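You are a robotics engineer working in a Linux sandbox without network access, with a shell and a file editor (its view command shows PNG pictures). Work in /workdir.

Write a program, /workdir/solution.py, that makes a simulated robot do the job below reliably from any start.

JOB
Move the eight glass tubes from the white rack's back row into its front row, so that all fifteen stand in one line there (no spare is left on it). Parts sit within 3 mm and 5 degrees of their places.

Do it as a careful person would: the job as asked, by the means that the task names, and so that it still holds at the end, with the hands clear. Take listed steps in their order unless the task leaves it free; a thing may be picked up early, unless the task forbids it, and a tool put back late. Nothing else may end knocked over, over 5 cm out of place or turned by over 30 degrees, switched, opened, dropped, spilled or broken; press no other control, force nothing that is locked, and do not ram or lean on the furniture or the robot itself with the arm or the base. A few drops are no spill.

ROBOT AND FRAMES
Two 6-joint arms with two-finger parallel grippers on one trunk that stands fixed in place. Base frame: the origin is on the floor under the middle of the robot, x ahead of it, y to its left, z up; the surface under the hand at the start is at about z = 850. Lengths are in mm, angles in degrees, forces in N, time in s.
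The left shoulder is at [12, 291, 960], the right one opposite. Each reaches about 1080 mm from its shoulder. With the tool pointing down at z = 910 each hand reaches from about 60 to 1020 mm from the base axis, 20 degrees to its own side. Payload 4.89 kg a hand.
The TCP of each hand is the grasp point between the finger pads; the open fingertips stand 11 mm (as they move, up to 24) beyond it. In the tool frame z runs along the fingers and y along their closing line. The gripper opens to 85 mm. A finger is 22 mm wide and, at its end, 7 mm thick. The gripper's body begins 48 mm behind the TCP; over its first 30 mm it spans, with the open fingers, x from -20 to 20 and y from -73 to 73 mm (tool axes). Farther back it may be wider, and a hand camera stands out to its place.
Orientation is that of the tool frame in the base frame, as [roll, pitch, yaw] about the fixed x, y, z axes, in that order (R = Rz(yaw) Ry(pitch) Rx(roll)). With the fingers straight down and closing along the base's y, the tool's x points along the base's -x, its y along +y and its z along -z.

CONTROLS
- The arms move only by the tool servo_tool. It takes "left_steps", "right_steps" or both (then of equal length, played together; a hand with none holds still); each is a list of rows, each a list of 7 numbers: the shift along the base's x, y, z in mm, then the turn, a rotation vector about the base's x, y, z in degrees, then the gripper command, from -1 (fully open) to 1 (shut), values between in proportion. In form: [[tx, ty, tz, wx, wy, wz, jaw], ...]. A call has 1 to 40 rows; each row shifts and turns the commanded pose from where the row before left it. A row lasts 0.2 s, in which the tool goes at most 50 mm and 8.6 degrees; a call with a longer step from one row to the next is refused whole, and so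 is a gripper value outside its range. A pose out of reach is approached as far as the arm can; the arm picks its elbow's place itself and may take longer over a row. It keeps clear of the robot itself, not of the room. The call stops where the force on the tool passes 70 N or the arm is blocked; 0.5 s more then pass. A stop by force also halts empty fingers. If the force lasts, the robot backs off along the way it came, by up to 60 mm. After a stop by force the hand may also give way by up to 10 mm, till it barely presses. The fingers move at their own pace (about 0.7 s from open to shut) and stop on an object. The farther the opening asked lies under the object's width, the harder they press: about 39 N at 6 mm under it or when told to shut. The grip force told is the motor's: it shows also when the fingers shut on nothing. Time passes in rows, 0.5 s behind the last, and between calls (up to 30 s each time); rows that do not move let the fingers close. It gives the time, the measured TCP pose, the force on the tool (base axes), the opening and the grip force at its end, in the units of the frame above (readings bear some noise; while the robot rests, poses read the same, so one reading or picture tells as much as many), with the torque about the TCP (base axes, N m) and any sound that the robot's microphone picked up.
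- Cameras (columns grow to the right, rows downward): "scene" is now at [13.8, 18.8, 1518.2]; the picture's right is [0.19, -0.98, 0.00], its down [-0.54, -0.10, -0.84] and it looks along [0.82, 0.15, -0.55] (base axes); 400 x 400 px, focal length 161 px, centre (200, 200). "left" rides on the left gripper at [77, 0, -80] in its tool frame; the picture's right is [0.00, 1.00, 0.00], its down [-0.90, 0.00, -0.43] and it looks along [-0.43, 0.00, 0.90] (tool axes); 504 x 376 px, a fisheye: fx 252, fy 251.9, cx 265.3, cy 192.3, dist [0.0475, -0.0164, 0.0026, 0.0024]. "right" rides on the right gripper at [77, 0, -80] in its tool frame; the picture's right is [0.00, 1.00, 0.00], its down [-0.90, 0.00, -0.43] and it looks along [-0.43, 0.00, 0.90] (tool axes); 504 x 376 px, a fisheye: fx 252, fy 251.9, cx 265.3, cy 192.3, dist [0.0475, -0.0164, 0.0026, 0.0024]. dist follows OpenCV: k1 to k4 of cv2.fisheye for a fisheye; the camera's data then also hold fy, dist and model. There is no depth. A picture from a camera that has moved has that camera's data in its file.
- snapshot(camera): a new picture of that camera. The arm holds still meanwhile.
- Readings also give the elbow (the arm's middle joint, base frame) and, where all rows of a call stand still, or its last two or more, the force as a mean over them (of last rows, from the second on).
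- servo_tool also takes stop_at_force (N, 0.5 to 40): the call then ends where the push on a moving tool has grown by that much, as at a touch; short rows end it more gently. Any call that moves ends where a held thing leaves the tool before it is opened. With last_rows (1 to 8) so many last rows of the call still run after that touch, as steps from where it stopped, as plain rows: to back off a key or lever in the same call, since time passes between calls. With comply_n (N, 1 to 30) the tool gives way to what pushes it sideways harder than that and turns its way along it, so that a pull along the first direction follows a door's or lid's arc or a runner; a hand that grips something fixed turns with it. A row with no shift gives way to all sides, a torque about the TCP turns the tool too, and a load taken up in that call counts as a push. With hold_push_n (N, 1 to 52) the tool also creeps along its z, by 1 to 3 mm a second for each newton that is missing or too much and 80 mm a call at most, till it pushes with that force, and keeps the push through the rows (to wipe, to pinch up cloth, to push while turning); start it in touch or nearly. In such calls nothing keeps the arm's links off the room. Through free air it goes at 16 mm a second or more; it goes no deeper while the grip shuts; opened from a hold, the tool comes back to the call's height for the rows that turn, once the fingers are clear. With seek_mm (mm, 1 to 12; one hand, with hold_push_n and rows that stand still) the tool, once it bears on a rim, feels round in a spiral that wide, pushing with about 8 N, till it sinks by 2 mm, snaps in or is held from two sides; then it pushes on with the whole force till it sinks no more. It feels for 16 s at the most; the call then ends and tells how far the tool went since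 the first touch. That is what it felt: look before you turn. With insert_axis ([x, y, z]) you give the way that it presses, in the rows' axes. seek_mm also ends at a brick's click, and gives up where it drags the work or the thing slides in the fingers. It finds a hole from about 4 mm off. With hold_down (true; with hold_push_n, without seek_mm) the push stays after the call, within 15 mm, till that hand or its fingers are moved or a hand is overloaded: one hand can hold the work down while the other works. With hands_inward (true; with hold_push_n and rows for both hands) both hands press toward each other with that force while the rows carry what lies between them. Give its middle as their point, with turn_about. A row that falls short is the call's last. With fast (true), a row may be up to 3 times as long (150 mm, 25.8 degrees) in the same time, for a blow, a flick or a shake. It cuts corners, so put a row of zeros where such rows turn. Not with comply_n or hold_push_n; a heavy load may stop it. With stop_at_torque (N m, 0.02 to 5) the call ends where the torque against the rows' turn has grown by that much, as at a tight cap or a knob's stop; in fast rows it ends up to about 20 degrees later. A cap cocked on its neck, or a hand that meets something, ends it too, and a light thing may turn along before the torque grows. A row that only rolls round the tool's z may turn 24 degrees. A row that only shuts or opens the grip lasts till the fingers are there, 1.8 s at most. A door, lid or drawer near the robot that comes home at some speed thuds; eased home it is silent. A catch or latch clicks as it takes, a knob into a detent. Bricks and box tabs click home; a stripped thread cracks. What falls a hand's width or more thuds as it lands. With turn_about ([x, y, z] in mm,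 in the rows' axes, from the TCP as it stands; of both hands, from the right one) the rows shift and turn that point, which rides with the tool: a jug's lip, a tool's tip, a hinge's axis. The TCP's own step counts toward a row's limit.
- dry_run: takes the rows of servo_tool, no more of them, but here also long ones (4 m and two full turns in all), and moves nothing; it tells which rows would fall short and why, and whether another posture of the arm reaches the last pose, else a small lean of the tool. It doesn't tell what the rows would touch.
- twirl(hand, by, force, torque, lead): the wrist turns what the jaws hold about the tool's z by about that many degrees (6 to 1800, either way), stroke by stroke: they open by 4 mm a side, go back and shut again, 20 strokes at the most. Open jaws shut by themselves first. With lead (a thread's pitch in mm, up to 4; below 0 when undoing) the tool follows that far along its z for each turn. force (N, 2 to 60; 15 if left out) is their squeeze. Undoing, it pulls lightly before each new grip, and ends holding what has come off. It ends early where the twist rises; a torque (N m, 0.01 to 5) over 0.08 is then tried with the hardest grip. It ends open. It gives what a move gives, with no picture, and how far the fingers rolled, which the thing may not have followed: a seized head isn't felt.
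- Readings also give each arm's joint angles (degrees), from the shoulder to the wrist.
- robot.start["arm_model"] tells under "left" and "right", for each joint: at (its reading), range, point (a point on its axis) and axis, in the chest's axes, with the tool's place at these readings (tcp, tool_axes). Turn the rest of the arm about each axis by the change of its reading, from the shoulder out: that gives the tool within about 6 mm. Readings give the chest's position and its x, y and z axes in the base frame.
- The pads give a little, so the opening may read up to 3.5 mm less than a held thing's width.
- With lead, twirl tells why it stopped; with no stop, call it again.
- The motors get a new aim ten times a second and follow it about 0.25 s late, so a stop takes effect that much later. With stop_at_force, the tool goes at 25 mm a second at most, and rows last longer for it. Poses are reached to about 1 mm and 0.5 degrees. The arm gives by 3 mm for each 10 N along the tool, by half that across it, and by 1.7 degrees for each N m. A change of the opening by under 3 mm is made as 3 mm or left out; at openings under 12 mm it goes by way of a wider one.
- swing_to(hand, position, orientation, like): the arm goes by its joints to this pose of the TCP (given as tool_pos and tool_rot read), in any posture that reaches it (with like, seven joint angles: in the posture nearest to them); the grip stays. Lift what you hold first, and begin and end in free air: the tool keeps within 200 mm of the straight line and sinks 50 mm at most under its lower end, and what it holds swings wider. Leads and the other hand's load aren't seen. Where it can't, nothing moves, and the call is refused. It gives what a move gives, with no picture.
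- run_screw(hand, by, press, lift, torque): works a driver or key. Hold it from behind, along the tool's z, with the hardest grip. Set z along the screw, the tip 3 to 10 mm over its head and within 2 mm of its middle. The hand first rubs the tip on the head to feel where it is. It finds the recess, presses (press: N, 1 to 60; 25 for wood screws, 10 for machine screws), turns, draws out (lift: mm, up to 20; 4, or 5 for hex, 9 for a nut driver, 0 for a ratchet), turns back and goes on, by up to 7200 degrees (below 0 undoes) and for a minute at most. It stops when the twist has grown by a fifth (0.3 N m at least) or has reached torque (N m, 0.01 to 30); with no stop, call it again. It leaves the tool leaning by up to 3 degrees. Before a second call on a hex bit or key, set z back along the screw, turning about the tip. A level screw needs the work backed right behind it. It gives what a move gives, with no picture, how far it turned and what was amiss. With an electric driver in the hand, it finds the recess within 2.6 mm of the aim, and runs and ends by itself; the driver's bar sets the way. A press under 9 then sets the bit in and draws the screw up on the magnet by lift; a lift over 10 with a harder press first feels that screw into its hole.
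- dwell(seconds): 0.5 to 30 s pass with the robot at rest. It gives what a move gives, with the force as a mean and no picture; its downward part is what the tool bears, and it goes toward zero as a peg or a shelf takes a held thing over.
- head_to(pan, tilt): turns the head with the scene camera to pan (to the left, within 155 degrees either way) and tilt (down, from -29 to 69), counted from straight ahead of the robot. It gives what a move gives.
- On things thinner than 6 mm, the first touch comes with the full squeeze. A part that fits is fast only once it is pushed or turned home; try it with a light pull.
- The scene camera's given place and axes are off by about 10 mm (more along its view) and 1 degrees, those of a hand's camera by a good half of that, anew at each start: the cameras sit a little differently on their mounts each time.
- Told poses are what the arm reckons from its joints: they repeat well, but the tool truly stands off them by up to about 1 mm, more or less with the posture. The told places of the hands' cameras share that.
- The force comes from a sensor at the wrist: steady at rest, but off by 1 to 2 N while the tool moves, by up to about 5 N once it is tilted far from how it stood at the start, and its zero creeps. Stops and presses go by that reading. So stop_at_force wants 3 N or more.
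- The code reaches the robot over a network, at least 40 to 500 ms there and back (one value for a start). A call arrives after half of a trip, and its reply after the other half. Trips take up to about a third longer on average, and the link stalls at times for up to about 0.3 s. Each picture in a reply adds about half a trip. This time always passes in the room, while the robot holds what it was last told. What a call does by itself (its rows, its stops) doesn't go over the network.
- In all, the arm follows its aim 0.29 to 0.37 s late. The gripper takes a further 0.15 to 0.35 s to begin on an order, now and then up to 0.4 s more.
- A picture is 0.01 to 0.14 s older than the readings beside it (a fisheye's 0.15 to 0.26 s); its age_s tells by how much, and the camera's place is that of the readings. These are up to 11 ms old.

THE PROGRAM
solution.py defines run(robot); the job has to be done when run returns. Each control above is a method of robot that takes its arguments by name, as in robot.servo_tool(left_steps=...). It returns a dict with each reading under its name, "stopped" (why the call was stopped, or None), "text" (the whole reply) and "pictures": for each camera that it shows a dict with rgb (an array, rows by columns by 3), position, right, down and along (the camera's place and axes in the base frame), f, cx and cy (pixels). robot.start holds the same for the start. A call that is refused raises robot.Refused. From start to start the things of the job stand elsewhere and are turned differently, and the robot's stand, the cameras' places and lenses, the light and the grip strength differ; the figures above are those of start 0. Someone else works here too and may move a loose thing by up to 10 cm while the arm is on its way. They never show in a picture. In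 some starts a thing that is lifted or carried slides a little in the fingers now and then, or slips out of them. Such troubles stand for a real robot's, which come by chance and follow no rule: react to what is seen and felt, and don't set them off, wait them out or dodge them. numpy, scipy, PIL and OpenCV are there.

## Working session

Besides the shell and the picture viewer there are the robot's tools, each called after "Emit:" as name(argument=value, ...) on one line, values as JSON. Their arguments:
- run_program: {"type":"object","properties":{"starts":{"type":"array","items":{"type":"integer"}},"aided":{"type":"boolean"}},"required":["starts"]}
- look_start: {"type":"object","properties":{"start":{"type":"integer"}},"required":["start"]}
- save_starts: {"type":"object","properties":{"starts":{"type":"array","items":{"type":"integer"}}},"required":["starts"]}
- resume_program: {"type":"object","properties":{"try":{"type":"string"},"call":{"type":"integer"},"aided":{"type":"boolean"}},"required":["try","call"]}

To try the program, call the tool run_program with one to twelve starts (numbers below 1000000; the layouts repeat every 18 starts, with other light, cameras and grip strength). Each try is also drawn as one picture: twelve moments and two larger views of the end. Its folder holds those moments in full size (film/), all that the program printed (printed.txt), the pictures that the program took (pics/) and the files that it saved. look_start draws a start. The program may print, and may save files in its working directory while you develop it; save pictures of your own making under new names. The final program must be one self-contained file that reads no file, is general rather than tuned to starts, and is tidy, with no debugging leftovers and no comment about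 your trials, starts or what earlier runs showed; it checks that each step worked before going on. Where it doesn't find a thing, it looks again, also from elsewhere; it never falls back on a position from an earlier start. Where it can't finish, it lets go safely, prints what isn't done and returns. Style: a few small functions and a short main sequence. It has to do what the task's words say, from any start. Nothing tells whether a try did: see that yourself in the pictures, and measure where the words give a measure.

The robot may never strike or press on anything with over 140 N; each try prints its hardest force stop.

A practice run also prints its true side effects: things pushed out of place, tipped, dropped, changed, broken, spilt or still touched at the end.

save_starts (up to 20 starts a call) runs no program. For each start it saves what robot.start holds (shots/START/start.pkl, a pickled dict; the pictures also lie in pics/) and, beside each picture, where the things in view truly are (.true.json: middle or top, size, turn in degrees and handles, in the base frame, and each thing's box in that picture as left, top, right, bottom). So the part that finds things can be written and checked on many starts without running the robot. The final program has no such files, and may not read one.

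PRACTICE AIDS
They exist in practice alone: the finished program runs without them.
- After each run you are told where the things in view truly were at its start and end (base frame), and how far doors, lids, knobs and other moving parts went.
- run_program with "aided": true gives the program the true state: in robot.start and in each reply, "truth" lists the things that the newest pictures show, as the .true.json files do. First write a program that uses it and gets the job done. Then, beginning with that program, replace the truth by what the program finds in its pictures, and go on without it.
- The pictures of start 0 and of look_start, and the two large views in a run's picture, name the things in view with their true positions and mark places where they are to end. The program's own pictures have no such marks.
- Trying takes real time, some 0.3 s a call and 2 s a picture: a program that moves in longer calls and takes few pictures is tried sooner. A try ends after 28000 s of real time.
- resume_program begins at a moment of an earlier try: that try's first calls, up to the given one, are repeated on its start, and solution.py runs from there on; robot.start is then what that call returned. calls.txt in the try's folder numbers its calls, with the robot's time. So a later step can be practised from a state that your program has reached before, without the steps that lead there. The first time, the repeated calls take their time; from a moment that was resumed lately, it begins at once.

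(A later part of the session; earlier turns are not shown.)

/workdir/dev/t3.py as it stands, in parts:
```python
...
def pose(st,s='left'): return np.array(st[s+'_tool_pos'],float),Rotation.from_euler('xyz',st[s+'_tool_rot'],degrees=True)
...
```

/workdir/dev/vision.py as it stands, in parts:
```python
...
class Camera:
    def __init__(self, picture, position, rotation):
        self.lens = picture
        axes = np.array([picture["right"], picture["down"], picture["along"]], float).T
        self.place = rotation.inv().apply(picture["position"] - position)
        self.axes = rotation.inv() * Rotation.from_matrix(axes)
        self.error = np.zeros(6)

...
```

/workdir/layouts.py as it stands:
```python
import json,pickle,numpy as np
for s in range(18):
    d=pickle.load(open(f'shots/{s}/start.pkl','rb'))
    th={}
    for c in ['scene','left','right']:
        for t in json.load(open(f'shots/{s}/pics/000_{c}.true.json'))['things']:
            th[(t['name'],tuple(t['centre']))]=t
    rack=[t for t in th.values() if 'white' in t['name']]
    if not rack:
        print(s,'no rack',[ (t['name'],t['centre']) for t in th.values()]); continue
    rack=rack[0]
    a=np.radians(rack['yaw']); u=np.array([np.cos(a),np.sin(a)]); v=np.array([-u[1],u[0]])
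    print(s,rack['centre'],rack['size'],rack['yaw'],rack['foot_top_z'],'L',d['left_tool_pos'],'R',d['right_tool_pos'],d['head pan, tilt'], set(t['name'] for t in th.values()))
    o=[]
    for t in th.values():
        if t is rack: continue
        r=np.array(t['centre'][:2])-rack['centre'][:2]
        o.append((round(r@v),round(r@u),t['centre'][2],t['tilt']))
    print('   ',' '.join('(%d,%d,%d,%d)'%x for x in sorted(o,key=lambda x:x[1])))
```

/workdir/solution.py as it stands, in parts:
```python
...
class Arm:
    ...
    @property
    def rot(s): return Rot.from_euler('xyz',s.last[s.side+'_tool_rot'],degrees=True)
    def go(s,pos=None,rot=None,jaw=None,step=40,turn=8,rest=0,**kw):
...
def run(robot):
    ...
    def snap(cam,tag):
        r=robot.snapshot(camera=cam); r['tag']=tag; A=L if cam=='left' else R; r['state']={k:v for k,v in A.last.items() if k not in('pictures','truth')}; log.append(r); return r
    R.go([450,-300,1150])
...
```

```bash
cd /workdir && cat > dev/main.py <<'E'
"""Move the glass tubes from the back row of the white rack into the free holes of its front row."""
import cv2
import numpy as np
from scipy.ndimage import map_coordinates
from scipy.optimize import least_squares
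from scipy.spatial.transform import Rotation

# A rack pose is [x, y, z, yaw] of the middle of its top plate. Columns count from the robot's left.
PLATE_Z = 953.0
ROWS, COLS, FRONT, BACK = 4, 15, 0, 3
ROW_PITCH, COL_PITCH, HOLE_R = 21.66, 15.2, 6.75
TUBE_R, TUBE_LENGTH, TUBE_OUT = 6.0, 100.0, 34.5
GRID = np.array([[[(r - 1.5) * ROW_PITCH, (7 - c) * COL_PITCH, 0] for c in range(COLS)] for r in range(ROWS)])
HOLES = GRID.reshape(-1, 3)
SPOKES = np.array([[np.cos(a), np.sin(a), 0] for a in np.arange(24) * np.pi / 12])

OPEN, NARROW, SHUT = -1.0, 0.4, 1.0
TIP = 24.0
UP = np.array([0.0, 0.0, 1.0])
LIFT, HOVER = 80.0, 55.0
PARK = {"left": (550, 100, 1170), "right": (450, -300, 1150)}
LOOKOUTS = [(650, 50, 1170), (600, -100, 1200), (700, 180, 1200), (520, 50, 1230)]


class Trouble(Exception):
    """A step did not work."""


def turn(axis, degrees):
    return Rotation.from_euler(axis, degrees, degrees=True)


def down(yaw=0, lean=0):
    """Fingers down, leaning away from the hand camera's side."""
    return turn("z", yaw) * turn("y", 180 - lean)


def to_base(rack, points):
    return np.asarray(points, float) @ turn("z", rack[3]).as_matrix().T + rack[:3]


class Camera:
    """A hand camera: its lens, its told mount and the error of that mount (shift, turn)."""

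    def __init__(self, picture, position, rotation):
        self.lens, self.error = picture, np.zeros(6)
        self.place = rotation.inv().apply(picture["position"] - position)
        self.axes = rotation.inv() * Rotation.from_matrix(np.array([picture[k] for k in ("right", "down", "along")]).T)

    def project(self, points):
        axes = self.axes * Rotation.from_rotvec(self.error[3:], degrees=True)
        p = (points - self.place - self.error[:3]) @ axes.as_matrix()
        radius = np.hypot(p[..., 0], p[..., 1]) + 1e-9
        angle = np.arctan2(radius, p[..., 2])
        angle = angle * np.polyval([*self.lens["dist"][::-1], 1], np.minimum(angle, 1.4) ** 2)
        return p[..., :2] * (angle / radius)[..., None] * [self.lens["f"], self.lens["fy"]] + [self.lens["cx"], self.lens["cy"]]


class View:
    """A grey picture and the tool pose that it was taken from."""

    def __init__(self, camera, grey, position, rotation):
        self.camera, self.grey, self.position, self.axes = camera, grey, position, rotation.as_matrix()

    def project(self, points):
        return self.camera.project((points - self.position) @ self.axes)

    def sample(self, points):
        pixel = self.project(points)
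        return map_coordinates(self.grey, [pixel[..., 1], pixel[..., 0]], order=1, cval=np.nan)


class Arm:
    def __init__(self, robot, side):
        self.robot, self.side, self.jaw = robot, side, OPEN
        self.read(robot.start)
        self.aim = self.position, self.rotation
        self.camera = Camera(robot.start["pictures"][side], self.position, self.rotation)

    def read(self, reply):
        self.position = np.array(reply[self.side + "_tool_pos"], float)
        self.rotation = turn("xyz", reply[self.side + "_tool_rot"])
        self.width = reply[self.side + "_gripper_width"]

    def move(self, position=None, rotation=None, jaw=None, step=40, rest=2, **options):
        """Go straight to a pose, and tell whether the hand got there."""
        self.jaw = self.jaw if jaw is None else jaw
        goal = self.aim[0] if position is None else np.array(position, float), self.aim[1] if rotation is None else rotation
        shift, swing = goal[0] - self.aim[0], (goal[1] * self.aim[1].inv()).as_rotvec(degrees=True)
        count = max(1, int(np.ceil(max(np.linalg.norm(shift) / step, np.linalg.norm(swing) / 8))))
        rows = [[*(shift / count).tolist(), *(swing / count).tolist(), self.jaw]] * count + [[0] * 6 + [self.jaw]] * rest
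        for first in range(0, len(rows), 40):
            reply = self.robot.servo_tool(**{self.side + "_steps": rows[first:first + 40]}, **options)
            if reply["stopped"]:
                break
        self.read(reply)
        arrived = not reply["stopped"] and np.linalg.norm(self.position - goal[0]) < 3
        self.aim = goal if arrived else (self.position, self.rotation)
        return arrived

    def look(self):
        rgb = self.robot.snapshot(camera=self.side)["pictures"][self.side]["rgb"]
        grey = cv2.GaussianBlur(rgb.astype(np.float32).mean(2), (0, 0), 0.6)
        return View(self.camera, grey, self.position, self.rotation)

    def look_at(self, target, distance, rotation):
        self.move(target - rotation.apply(self.camera.place + self.camera.axes.apply([0, 0, distance])), rotation)
        return self.look()


# Finding the rack

def band(image):
    return cv2.GaussianBlur(image, (0, 0), 1.0) - cv2.GaussianBlur(image, (0, 0), 4.0)


def plate_points(margin):
    x, y = np.meshgrid(np.arange(-margin - 48, margin + 49), np.arange(-margin - 122, margin + 123), indexing="ij")
    return np.stack([x, y, 0 * x], -1)


def plate_template():
    points = plate_points(0)
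    gap = np.linalg.norm(points[:, :, None] - HOLES, axis=-1).min(-1)
    return band(np.float32(np.clip(gap - HOLE_R + 0.5, 0, 1) * (abs(points[..., 0]) <= 41)))


def search_rack(view, guess, margin, yaws=(0,), heights=(0,)):
    """The pose, within margin of a guess, at which the plate's pattern of holes fits the picture best."""
    template, plane, found = plate_template(), plate_points(margin), []
    for frame in (guess + [0, 0, height, yaw] for height in heights for yaw in yaws):
        detail = np.clip(band(np.log(np.nan_to_num(view.sample(to_base(frame, plane))) + 10)), -0.08, 0.08)
        score = cv2.matchTemplate(detail, template, cv2.TM_CCORR)
        i, j = np.unravel_index(score.argmax(), score.shape)
        found.append((score[i, j], np.r_[to_base(frame, [i - margin, j - margin, 0]), frame[3]]))
    return max(found, key=lambda match: match[0])[1]


def hole_contrast(view, rack):
    """For each hole, from -1 to 1: how clearly it is darker than the plate round it; nan where it is hidden."""
    inner, outer = (view.sample(to_base(rack, GRID[:, :, None] + r * SPOKES)) for r in (HOLE_R - 1.3, HOLE_R + 0.9))
    seen = np.minimum(inner, outer).min(-1) > 0.4 * np.percentile(np.nan_to_num(outer), 90)
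    return np.where(seen, np.clip((outer - inner) / (outer + inner + 1) / 0.06, -1, 1).mean(-1), np.nan)


def find_edges(view, frame, points, outward, along, width, darkest):
    """Dark-to-bright steps near points of an outline: (points, outward, pixels, pixel normals, weights)."""
    step = 0.25
    offsets = np.arange(-width, width + step / 2, step)
    level = np.nan_to_num(view.sample(to_base(frame, points[:, None] + outward[:, None] * offsets[:, None])))
    slope = (level[:, 2:] - level[:, :-2]) / (2 * step * level.max(1, keepdims=True) + 1e-6)
    best = slope[:, 1:-1].argmax(1) + 1
    before, peak, after = (slope[np.arange(len(best)), best + d] for d in (-1, 0, 1))
    good = (peak > np.maximum(before, after)) & (peak > 0.03) & (level.min(1) > darkest * np.percentile(level, 90))
    offset = offsets[best + 1] + step / 2 * (before - after) / np.minimum(before - 2 * peak + after, -1e-9)
    edge = points + outward * offset[:, None]
    pixel = view.project(to_base(frame, edge))
    tangent = view.project(to_base(frame, edge + 0.1 * along)) - pixel
    normal = tangent[:, ::-1] * [1, -1] / np.linalg.norm(tangent, axis=1, keepdims=True)
    return [part[good] for part in (points, outward, pixel, normal, np.minimum(peak / 0.12, 1))]


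def hole_edges(view, rack, width):
    outward = np.tile(SPOKES, (len(HOLES), 1))
    points = np.repeat(HOLES, len(SPOKES), 0) + HOLE_R * outward
    return find_edges(view, rack, points, outward, np.cross(outward, UP), width, 0.38)


def finger_edges(view, width):
    """The inner edges of the open fingers, in the tool frame."""
    lines = [([-11, side * 42.55, z], [0, -side, 0], UP) for side in (-1, 1) for z in np.linspace(-18, 6, 12)]
    lines += [([x, side * 42.55, 11], [0, -side, 0], [1, 0, 0]) for side in (-1, 1) for x in np.linspace(-7, 7, 8)]
    return find_edges(view, np.zeros(4), *np.array(lines, float).transpose(1, 0, 2), width, 0)


def edge_errors(view, frame, edges, grow=0):
    points, outward, pixel, normal, weight = edges
    error = weight * ((view.project(to_base(frame, points + grow * outward)) - pixel) * normal).sum(1)
    return error / (1 + (error / 0.4) ** 2) ** 0.25


def fit_rack(sights, rack, mount=False, fingers=None):
    """Fit the rack's pose to (view, edges) pairs; with mount, its height and the camera's mount as well."""
    camera = sights[0][0].camera
    state = np.r_[rack, 0, camera.error]
    prior = np.r_[rack[:2], PLATE_Z, rack[3], np.zeros(7)]
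    spread = np.r_[100, 100, 1, 100, 0.1, 6, 6, 6, 0.6, 0.6, 0.6]
    free = list(range(11)) if mount else [0, 1, 3, 4]

    def misfit(values):
        state[free] = values
        camera.error = state[5:].copy()
        parts = [0.3 * edge_errors(view, state[:4], edges, state[4]) for view, edges in sights]
        parts += [edge_errors(fingers[0], np.zeros(4), fingers[1])] if fingers else []
        return np.concatenate(parts + [((state - prior) / spread)[free]])

    misfit(least_squares(misfit, state[free], x_scale="jac", ftol=1e-5).x)
    return state[:4].copy()


def rim_scores(view, rack):
    """For each hole: how clearly a tube's rim shows above it (-1 to 1), and where."""
    steps = np.arange(-2, 2.1, 0.5)
    shifts = np.array([[x, y, TUBE_OUT] for x in steps for y in steps])
    centres = (GRID[:, :, None] + shifts)[..., None, :]
    inner, rim, outer = (np.log(view.sample(to_base(rack, centres + r * SPOKES)) + 10) for r in (3.9, 5.6, 7.3))
    ridge = np.clip(np.nan_to_num(np.minimum(rim - inner, rim - outer)) / 0.05, -1, 1).mean(-1)
    return ridge.max(-1), shifts[ridge.argmax(-1)]


def stretch(position, rotation):
    """How far the left arm's two long links must span to put the tool at this pose."""
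    along = rotation.apply(UP)
    wrist = position - 242 * along - [60, 420, 960]
    radius = np.sqrt(wrist[0] ** 2 + wrist[1] ** 2 - 134 ** 2)
    bearing = np.arctan2(wrist[1], wrist[0]) + np.arctan2(134, radius)
    tilt = np.arctan2(along[0] * np.cos(bearing) + along[1] * np.sin(bearing), -along[2])
    return np.hypot(radius - 100 * np.cos(tilt), wrist[2] - 100 * np.sin(tilt))


def work_pose(rack, point, lean):
    """The tool pose that has the fingertips at a point of the rack, closing across the rows."""
    rotation = down(rack[3] - 90, lean)
    return to_base(rack, point) - TIP * rotation.apply(UP), rotation


def least_lean(rack, point):
    return next((lean for lean in range(10, 50, 5) if stretch(*work_pose(rack, point, lean)) < 808), 50)


def survey(arm):
    """Find the rack, calibrate the hand camera on it and see which holes hold tubes."""
    for lookout in LOOKOUTS:
        arm.move(arm.position + UP * max(0, 1080 - arm.position[2]), rest=0)
        arm.move(lookout, down(), OPEN)
        guess = np.array([lookout[0] + 100, lookout[1], PLATE_Z, 0])
        rack = search_rack(arm.look(), guess, 250, range(-30, 31, 3), (-8, 0, 8))
        views = []
        for along, distance, yaw, lean in [(50, 220, 0, 12), (60, 200, -30, 20), (50, 200, -90, 10), (20, 230, -90, 30), (-20, 190, -90, 20)]:
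            view = arm.look_at(to_base(rack, [0, along, 0]), distance, down(rack[3] + yaw, lean))
            match = search_rack(view, rack, 7, (0,), (-3, 0, 3)) if views else search_rack(view, rack, 40, (-2, 0, 2), range(-16, 17, 4))
            rack = fit_rack([(v, hole_edges(v, rack, 1.5)) for v in views] + [(view, hole_edges(view, match, 2.25))], rack if views else match, True)
            views.append(view)
            rack = fit_rack([(v, hole_edges(v, rack, 1.5)) for v in views], rack, True)
        hand = View(arm.camera, np.max([v.grey for v in views], 0), np.zeros(3), Rotation.identity())
        for width in (4, 2):
            rack = fit_rack([(v, hole_edges(v, rack, 1.5)) for v in views], rack, True, (hand, finger_edges(hand, width)))
        contrast = [np.nanmean(hole_contrast(v, rack)) for v in views]
        note("survey", rack=rack, error=arm.camera.error, contrast=np.array(contrast))
        if min(contrast) > 0.45:
            scores = np.max([rim_scores(v, rack)[0] for v in views], 0)
            note("rims", least=scores[scores > 0.28].min(), most=scores[scores <= 0.28].max(), n=(scores > 0.28).sum())
            return rack, scores > 0.28
    raise Trouble("the rack was not found")


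def track(view, rack):
    """The rack's pose in a new picture."""
    old = rack
    for width in (2.25, 1.5):
        rack = fit_rack([(view, hole_edges(view, rack, width))], rack)
    note("track", moved=rack - old, contrast=np.nanmean(hole_contrast(view, rack)), n=np.isfinite(hole_contrast(view, rack)).sum())
    return rack


# Moving a tube

def transfer(arm, observer, rack, source, target):
    lean = max(least_lean(rack, GRID[hole] + UP * 105) for hole in (source, target))
    height = 20 if 0 in (source[1], target[1]) else 7 + 11 * np.sin(np.radians(lean))
    grip = np.array([0, 11 * np.cos(np.radians(lean)) - 9, height])
    note("transfer", source=source, target=target, lean=lean)
    arm.move(*work_pose(rack, GRID[source] + grip * [1, 1, 0] + UP * HOVER, lean), NARROW)
    view = arm.look()
    rack = track(view, rack)
    scores, shifts = rim_scores(view, rack)
    note("rim", score=scores[source], shift=shifts[source])
    if not arm.move(*work_pose(rack, GRID[source] + grip, lean), step=5, stop_at_force=5):
        raise Trouble("the fingers met something on their way to the tube")
    arm.move(jaw=SHUT, rest=0)
    note("grip", width=arm.width)
    if not 9 < arm.width < 14:
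        raise Trouble("no tube between the fingers")
    arm.move(arm.aim[0] + UP * LIFT, step=15, rest=0)
    note("lifted", width=arm.width)
    for hole in (source, target):
        arm.move(*work_pose(rack, GRID[hole] * [0, 1, 0] + grip + UP * LIFT, lean), step=25, rest=0)
    arm.move(*work_pose(rack, GRID[target] + grip + UP * LIFT, lean), step=15)
    note("carried", width=arm.width)
    rack = track(arm.look(), rack)
    observer.look()
    if not 9 < arm.width < 14:
        raise Trouble("the tube slipped")
    seat = work_pose(rack, GRID[target] + grip, lean)[0]
    arm.move(seat + UP * (LIFT - 8))
    note("over")
    for attempt in range(10):
        nudge = 0.9 * (attempt > 0) * SPOKES[(6 + 10 * attempt) % 24]
        if attempt:
            arm.move(seat + nudge + UP * (arm.position[2] - seat[2] + 3), step=3, rest=1)
        arm.move(seat + nudge + UP * 0.5, step=4, stop_at_force=4)
        note("pushed", left=arm.position - seat)
        if arm.position[2] - seat[2] < 12:
            break
    else:
        raise Trouble("the tube does not go in")
    arm.move(jaw=NARROW, rest=1)
    arm.move(*work_pose(rack, GRID[target] + grip * [1, 1, 0] + UP * HOVER, lean), step=15)
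    view = arm.look()
    rack = track(view, rack)
    scores, shifts = rim_scores(view, rack)
    note("seated", score=scores[target], shift=shifts[target])
    return rack


def run(robot):
    arm, observer = Arm(robot, "left"), Arm(robot, "right")
    observer.move(PARK["right"], down())
    try:
        rack, tubes = survey(arm)
        observer.move(to_base(rack, [-162, 50, 57]), down(rack[3], 45))
        sources = [(row, col) for row in range(1, ROWS) for col in range(COLS) if tubes[row, col]]
        targets = [(FRONT, col) for col in reversed(range(COLS)) if not tubes[FRONT, col]]
        for source, target in zip(sources, targets):
            rack = transfer(arm, observer, rack, source, target)
        observer.move(PARK["right"], down())
        rack, tubes = survey(arm)
        print("done" if tubes[FRONT].all() else "NOT DONE")
    except Trouble as trouble:
        print("Not done:", trouble)
E
cat > dev/debug.py <<'E'

# ---- development hooks
import pickle as _pickle
np.set_printoptions(precision=2, suppress=True, linewidth=220)
_LOG = []; _LAST = {}; _CALLS = [0]
def _tubes(reply): return [t for t in reply.get('truth') or [] if 'glass' in t['name']]
def _held():
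    r = _LAST.get('left')
    if not r or not _tubes(r): return ''
    p = np.array(r['left_tool_pos']); R = turn('xyz', r['left_tool_rot']); tip = p + 24 * R.apply(UP)
    t = min(_tubes(r), key=lambda t: np.linalg.norm((np.array(t['centre']) - tip + [0, 0, 30]) * [1, 1, .3]))
    return ' | tube-tip %s tilt %s' % (np.array(t['centre']) - tip, t.get('tilt'))
def note(tag, **kw):
    _LOG.append(dict(kind='note', tag=tag, **kw))
    show = tag in ('grip', 'lifted', 'carried', 'over', 'pushed', 'seated')
    print('[%d]' % _CALLS[0], tag, *['%s=%s' % (k, round(float(v), 2) if isinstance(v, (float, np.floating)) else v) for k, v in kw.items()], _held() if show else '')
class _Spy:
    def __init__(s, robot): s._r = robot; s.start = robot.start; s.Refused = robot.Refused
    def __getattr__(s, name):
        f = getattr(s._r, name)
        def call(**kw):
            r = f(**kw); _CALLS[0] += 1
            if 'left_tool_pos' in r: _LAST['left'] = r
            if r.get('heard'): print('   HEARD', r['heard'])
            if r.get('stopped') and 'stop_at_force' not in kw: print('   STOPPED', r['stopped'])
            e = {k: v for k, v in r.items() if k not in ('text',)}
            if name == 'snapshot': e['state'] = {k: v for k, v in _LAST.get('left', s.start).items() if k not in ('pictures', 'truth', 'text')}
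            _LOG.append(dict(kind=name, args=kw, n=_CALLS[0], reply=e))
            return r
        return call
_run = run
def run(robot):
    try: _run(_Spy(robot))
    finally: _pickle.dump(_LOG, open('log.pkl', 'wb'))
E
cat dev/main.py dev/debug.py > solution.py; python3 -c "
import solution as s, numpy as np
print(s.down(-90,25).as_matrix().round(2)); from scipy.spatial.transform import Rotation as R
print((R.from_euler('z',-90,degrees=True)*R.from_euler('xyz',[180,0,180],degrees=True)*R.from_euler('y',-25,degrees=True)).as_matrix().round(2))"; python3 layouts.py | head -30
```

```text
[[-0.    1.    0.  ]
 [ 0.91  0.   -0.42]
 [-0.42  0.   -0.91]]
[[-0.    1.    0.  ]
 [ 0.91  0.   -0.42]
 [-0.42  0.   -0.91]]
0 [764.0, -91.0, 908.0] [268.0, 86.0, 116.0] -90.0 [850.0, 966.0] L [553.0, 92.5, 1125.0] R [529.7, -296.2, 1137.1] [10.7, 33.3] {'blank tube', 'glass test tube', 'white test tube rack'}
    (19,-523,905,1) (-2,-476,905,1) (-45,-438,905,1) (33,-97,937,1) (33,-82,937,1) (33,-67,937,1) (33,-52,937,1) (33,-37,937,1) (33,-21,937,1) (-32,40,937,1) (-32,55,937,1) (-32,70,937,1) (-32,85,937,1) (-32,101,937,1) (-32,115,937,1)
1 no rack [('glass test tube', [697.0, 57.0, 937.0]), ('glass test tube', [697.0, 41.0, 937.0]), ('glass test tube', [697.0, 26.0, 937.0]), ('glass test tube', [697.0, 11.0, 937.0]), ('glass test tube', [697.0, -4.0, 937.0]), ('glass test tube', [697.0, -20.0, 937.0]), ('glass test tube', [697.0, -35.0, 937.0]), ('glass test tube', [697.0, -50.0, 937.0]), ('glass test tube', [632.0, -65.0, 937.0]), ('glass test tube', [632.0, -80.0, 937.0]), ('glass test tube', [632.0, -95.0, 937.0]), ('glass test tube', [632.0, -111.0, 937.0]), ('glass test tube', [632.0, -126.0, 937.0]), ('glass test tube', [632.0, -141.0, 937.0]), ('glass test tube', [633.0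, -156.0, 937.0]), ('glass test tube', [685.0, 497.0, 905.0])]
2 no rack [('glass test tube', [847.0, 6.0, 937.0]), ('glass test tube', [847.0, -9.0, 937.0]), ('glass test tube', [847.0, -24.0, 937.0]), ('glass test tube', [847.0, -39.0, 937.0]), ('glass test tube', [847.0, -54.0, 937.0]), ('glass test tube', [847.0, -70.0, 937.0]), ('glass test tube', [847.0, -85.0, 937.0]), ('glass test tube', [782.0, -115.0, 937.0]), ('glass test tube', [782.0, -131.0, 937.0]), ('glass test tube', [782.0, -146.0, 937.0]), ('glass test tube', [782.0, -161.0, 937.0]), ('glass test tube', [782.0, -176.0, 937.0]), ('glass test tube', [782.0, -192.0, 937.0]), ('glass test tube', [782.0, -206.0, 937.0]), ('glass test tube', [846.0, 368.0, 905.0]), ('tube stopper', [812.0, 381.0, 957.0])]
3 no rack [('glass test tube', [747.0, 106.0, 937.0]), ('glass test tube', [747.0, 91.0, 937.0]), ('glass test tube', [747.0, 76.0, 937.0]), ('glass test tube', [747.0, 61.0, 937.0]), ('glass test tube', [747.0, 46.0, 937.0]), ('glass test tube', [747.0, 30.0, 937.0]), ('glass test tube', [747.0, 0.0, 937.0]), ('glass test tube', [682.0, -15.0, 937.0]), ('glass test tube', [682.0, -31.0, 937.0]), ('glass test tube', [682.0, -46.0, 937.0]), ('glass test tube', [682.0, -61.0, 937.0]), ('glass test tube', [682.0, -76.0, 937.0]), ('glass test tube', [682.0, -92.0, 937.0]), ('glass test tube', [682.0, -106.0, 937.0]), ('glass test tube', [783.0, 528.0, 905.0]), ('glass test tube', [781.0, 476.0, 905.0])]
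4 no rack [('glass test tube', [797.0, 30.0, 937.0]), ('glass test tube', [797.0, 15.0, 937.0]), ('glass test tube', [797.0, 0.0, 937.0]), ('glass test tube', [732.0, -15.0, 937.0]), ('glass test tube', [732.0, -31.0, 937.0]), ('glass test tube', [732.0, -46.0, 937.0]), ('glass test tube', [732.0, -61.0, 937.0]), ('glass test tube', [732.0, -76.0, 937.0]), ('glass test tube', [732.0, -92.0, 937.0]), ('glass test tube', [732.0, -106.0, 937.0]), ('glass test tube', [785.0, 395.0, 905.0]), ('glass test tube', [762.0, 348.0, 905.0]), ('tube stopper', [752.0, 384.0, 957.0]), ('blank tube', [716.0, 314.0, 905.0]), ('tube stopper', [763.0, 407.0, 957.0]), ('sample tube', [740.0, 360.0, 905.0])]
5 no rack [('glass test tube', [847.0, 106.0, 937.0]), ('glass test tube', [847.0, 91.0, 937.0]), ('glass test tube', [847.0, 76.0, 937.0]), ('glass test tube', [847.0, 61.0, 937.0]), ('glass test tube', [847.0, 46.0, 937.0]), ('glass test tube', [847.0, 30.0, 937.0]), ('glass test tube', [847.0, 15.0, 937.0]), ('glass test tube', [847.0, 0.0, 937.0]), ('glass test tube', [782.0, -76.0, 937.0]), ('glass test tube', [782.0, -92.0, 937.0]), ('glass test tube', [782.0, -106.0, 937.0]), ('glass test tube', [877.0, 366.0, 905.0])]
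6 no rack [('glass test tube', [747.0, 106.0, 937.0]), ('glass test tube', [747.0, 91.0, 937.0]), ('glass test tube', [747.0, 76.0, 937.0]), ('glass test tube', [747.0, 61.0, 937.0]), ('glass test tube', [747.0, 46.0, 937.0]), ('glass test tube', [747.0, 30.0, 937.0]), ('glass test tube', [747.0, 15.0, 937.0]), ('glass test tube', [747.0, 0.0, 937.0]), ('glass test tube', [682.0, -15.0, 937.0]), ('glass test tube', [682.0, -31.0, 937.0]), ('glass test tube', [682.0, -46.0, 937.0]), ('glass test tube', [682.0, -61.0, 937.0]), ('glass test tube', [682.0, -76.0, 937.0]), ('glass test tube', [682.0, -92.0, 937.0]), ('glass test tube', [682.0, -106.0, 937.0]), ('glass test tube', [765.0, 498.0, 905.0])]
7 no rack [('glass test tube', [797.0, 6.0, 937.0]), ('glass test tube', [797.0, -9.0, 937.0]), ('glass test tube', [797.0, -24.0, 937.0]), ('glass test tube', [797.0, -39.0, 937.0]), ('glass test tube', [797.0, -54.0, 937.0]), ('glass test tube', [797.0, -70.0, 937.0]), ('glass test tube', [797.0, -85.0, 937.0]), ('glass test tube', [797.0, -100.0, 937.0]), ('glass test tube', [732.0, -115.0, 937.0]), ('glass test tube', [732.0, -131.0, 937.0]), ('glass test tube', [732.0, -146.0, 937.0]), ('glass test tube', [732.0, -161.0, 937.0]), ('glass test tube', [732.0, -176.0, 937.0]), ('glass test tube', [732.0, -192.0, 937.0]), ('glass test tube', [732.0, -206.0, 937.0]), ('glass test tube', [804.0, 362.0, 905.0])]
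8 no rack [('glass test tube', [797.0, 106.0, 937.0]), ('glass test tube', [797.0, 91.0, 937.0]), ('glass test tube', [797.0, 76.0, 937.0]), ('glass test tube', [732.0, -15.0, 937.0]), ('glass test tube', [732.0, -31.0, 937.0]), ('glass test tube', [732.0, -46.0, 937.0]), ('glass test tube', [732.0, -61.0, 937.0]), ('glass test tube', [732.0, -76.0, 937.0]), ('glass test tube', [732.0, -92.0, 937.0]), ('glass test tube', [732.0, -106.0, 937.0]), ('glass test tube', [751.0, 413.0, 905.0]), ('glass test tube', [766.0, 363.0, 905.0]), ('tube stopper', [734.0, 382.0, 957.0]), ('tube stopper', [726.0, 407.0, 957.0]), ('tube stopper', [719.0, 432.0, 957.0]), ('blank tube', [756.0, 307.0, 905.0])]
9 no rack [('glass test tube', [847.0, 206.0, 937.0]), ('glass test tube', [847.0, 191.0, 937.0]), ('glass test tube', [847.0, 176.0, 937.0]), ('glass test tube', [847.0, 161.0, 937.0]), ('glass test tube', [847.0, 146.0, 937.0]), ('glass test tube', [847.0, 130.0, 937.0]), ('glass test tube', [847.0, 115.0, 937.0]), ('glass test tube', [847.0, 100.0, 937.0]), ('glass test tube', [782.0, 69.0, 937.0]), ('glass test tube', [782.0, 54.0, 937.0]), ('glass test tube', [782.0, 39.0, 937.0]), ('glass test tube', [782.0, 24.0, 937.0]), ('glass test tube', [782.0, 8.0, 937.0]), ('glass test tube', [783.0, -6.0, 937.0])]
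10 no rack [('glass test tube', [847.0, 156.0, 937.0]), ('glass test tube', [847.0, 141.0, 937.0]), ('glass test tube', [847.0, 126.0, 937.0]), ('glass test tube', [847.0, 111.0, 937.0]), ('glass test tube', [847.0, 96.0, 937.0]), ('glass test tube', [847.0, 80.0, 937.0]), ('glass test tube', [847.0, 65.0, 937.0]), ('glass test tube', [847.0, 50.0, 937.0]), ('glass test tube', [782.0, 35.0, 937.0]), ('glass test tube', [782.0, 19.0, 937.0]), ('glass test tube', [782.0, 4.0, 937.0]), ('glass test tube', [782.0, -11.0, 937.0]), ('glass test tube', [782.0, -26.0, 937.0]), ('glass test tube', [782.0, -42.0, 937.0]), ('glass test tube', [783.0, -56.0, 937.0]), ('blank tube', [822.0, 431.0, 905.0])]
11 no rack [('glass test tube', [847.0, 56.0, 937.0]), ('glass test tube', [847.0, 41.0, 937.0]), ('glass test tube', [782.0, -65.0, 937.0]), ('glass test tube', [782.0, -81.0, 937.0]), ('glass test tube', [782.0, -96.0, 937.0]), ('glass test tube', [782.0, -111.0, 937.0]), ('glass test tube', [782.0, -126.0, 937.0]), ('glass test tube', [782.0, -142.0, 937.0]), ('glass test tube', [782.0, -156.0, 937.0]), ('glass test tube', [875.0, 483.0, 905.0]), ('blank tube', [841.0, 382.0, 905.0]), ('tube stopper', [848.0, 461.0, 957.0]), ('sample tube', [846.0, 434.0, 905.0]), ('tube stopper', [851.0, 487.0, 957.0]), ('sample tube', [848.0, 460.0, 905.0])]
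12 no rack [('glass test tube', [747.0, 56.0, 937.0]), ('glass test tube', [747.0, 41.0, 937.0]), ('glass test tube', [747.0, 26.0, 937.0]), ('glass test tube', [747.0, 11.0, 937.0]), ('glass test tube', [747.0, -20.0, 937.0]), ('glass test tube', [747.0, -35.0, 937.0]), ('glass test tube', [747.0, -50.0, 937.0]), ('glass test tube', [682.0, -65.0, 937.0]), ('glass test tube', [682.0, -81.0, 937.0]), ('glass test tube', [682.0, -96.0, 937.0]), ('glass test tube', [682.0, -111.0, 937.0]), ('glass test tube', [682.0, -126.0, 937.0]), ('glass test tube', [682.0, -142.0, 937.0]), ('glass test tube', [682.0, -156.0, 937.0]), ('glass test tube', [746.0, 367.0, 905.0]), ('tube stopper', [712.0, 379.0, 957.0])]
13 no rack [('glass test tube', [747.0, 106.0, 937.0]), ('glass test tube', [747.0, 91.0, 937.0]), ('glass test tube', [747.0, 76.0, 937.0]), ('glass test tube', [747.0, 61.0, 937.0]), ('glass test tube', [747.0, 46.0, 937.0]), ('glass test tube', [747.0, 30.0, 937.0]), ('glass test tube', [747.0, 15.0, 937.0]), ('glass test tube', [747.0, 0.0, 937.0]), ('glass test tube', [682.0, -15.0, 937.0]), ('glass test tube', [682.0, -31.0, 937.0]), ('glass test tube', [682.0, -46.0, 937.0]), ('glass test tube', [682.0, -61.0, 937.0]), ('glass test tube', [682.0, -76.0, 937.0]), ('glass test tube', [682.0, -92.0, 937.0]), ('glass test tube', [682.0, -106.0, 937.0]), ('glass test tube', [721.0, 488.0, 905.0])]
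14 no rack [('glass test tube', [747.0, 106.0, 937.0]), ('glass test tube', [747.0, 91.0, 937.0]), ('glass test tube', [747.0, 76.0, 937.0]), ('glass test tube', [747.0, 61.0, 937.0]), ('glass test tube', [747.0, 46.0, 937.0]), ('glass test tube', [747.0, 30.0, 937.0]), ('glass test tube', [682.0, -15.0, 937.0]), ('glass test tube', [682.0, -31.0, 937.0]), ('glass test tube', [682.0, -46.0, 937.0]), ('glass test tube', [682.0, -61.0, 937.0]), ('glass test tube', [682.0, -76.0, 937.0]), ('glass test tube', [682.0, -92.0, 937.0]), ('glass test tube', [682.0, -106.0, 937.0]), ('glass test tube', [754.0, 446.0, 905.0]), ('glass test tube', [756.0, 393.0, 905.0]), ('tube stopper', [730.0, 420.0, 957.0])]
15 no rack [('glass test tube', [847.0, 56.0, 937.0]), ('glass test tube', [847.0, 41.0, 937.0]), ('glass test tube', [847.0, 26.0, 937.0]), ('glass test tube', [847.0, 11.0, 937.0]), ('glass test tube', [847.0, -4.0, 937.0]), ('glass test tube', [847.0, -20.0, 937.0]), ('glass test tube', [847.0, -35.0, 937.0]), ('glass test tube', [847.0, -50.0, 937.0]), ('glass test tube', [782.0, -65.0, 937.0]), ('glass test tube', [782.0, -81.0, 937.0]), ('glass test tube', [782.0, -96.0, 937.0]), ('glass test tube', [782.0, -111.0, 937.0]), ('glass test tube', [782.0, -126.0, 937.0]), ('glass test tube', [782.0, -142.0, 937.0]), ('glass test tube', [782.0, -156.0, 937.0]), ('glass test tube', [802.0, 460.0, 905.0])]
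16 no rack [('glass test tube', [797.0, 106.0, 937.0]), ('glass test tube', [797.0, 91.0, 937.0]), ('glass test tube', [797.0, 76.0, 937.0]), ('glass test tube', [797.0, 61.0, 937.0]), ('glass test tube', [797.0, 46.0, 937.0]), ('glass test tube', [797.0, 30.0, 937.0]), ('glass test tube', [797.0, 15.0, 937.0]), ('glass test tube', [797.0, 0.0, 937.0]), ('glass test tube', [732.0, -15.0, 937.0]), ('glass test tube', [732.0, -31.0, 937.0]), ('glass test tube', [732.0, -61.0, 937.0]), ('glass test tube', [732.0, -76.0, 937.0]), ('glass test tube', [732.0, -92.0, 937.0]), ('glass test tube', [732.0, -106.0, 937.0]), ('glass test tube', [783.0, 484.0, 905.0]), ('glass test tube', [776.0, 433.0, 905.0])]
17 no rack [('glass test tube', [747.0, -70.0, 937.0]), ('glass test tube', [747.0, -85.0, 937.0]), ('glass test tube', [747.0, -100.0, 937.0]), ('glass test tube', [682.0, -115.0, 937.0]), ('glass test tube', [682.0, -130.0, 937.0]), ('glass test tube', [682.0, -145.0, 937.0]), ('glass test tube', [682.0, -161.0, 937.0]), ('glass test tube', [682.0, -176.0, 937.0]), ('glass test tube', [682.0, -191.0, 937.0]), ('glass test tube', [683.0, -206.0, 937.0]), ('glass test tube', [698.0, 320.0, 905.0]), ('glass test tube', [705.0, 269.0, 905.0]), ('tube stopper', [676.0, 292.0, 957.0]), ('tube stopper', [673.0, 318.0, 957.0]), ('tube stopper', [669.0, 344.0, 957.0]), ('blank tube', [687.0, 214.0, 905.0])]
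```

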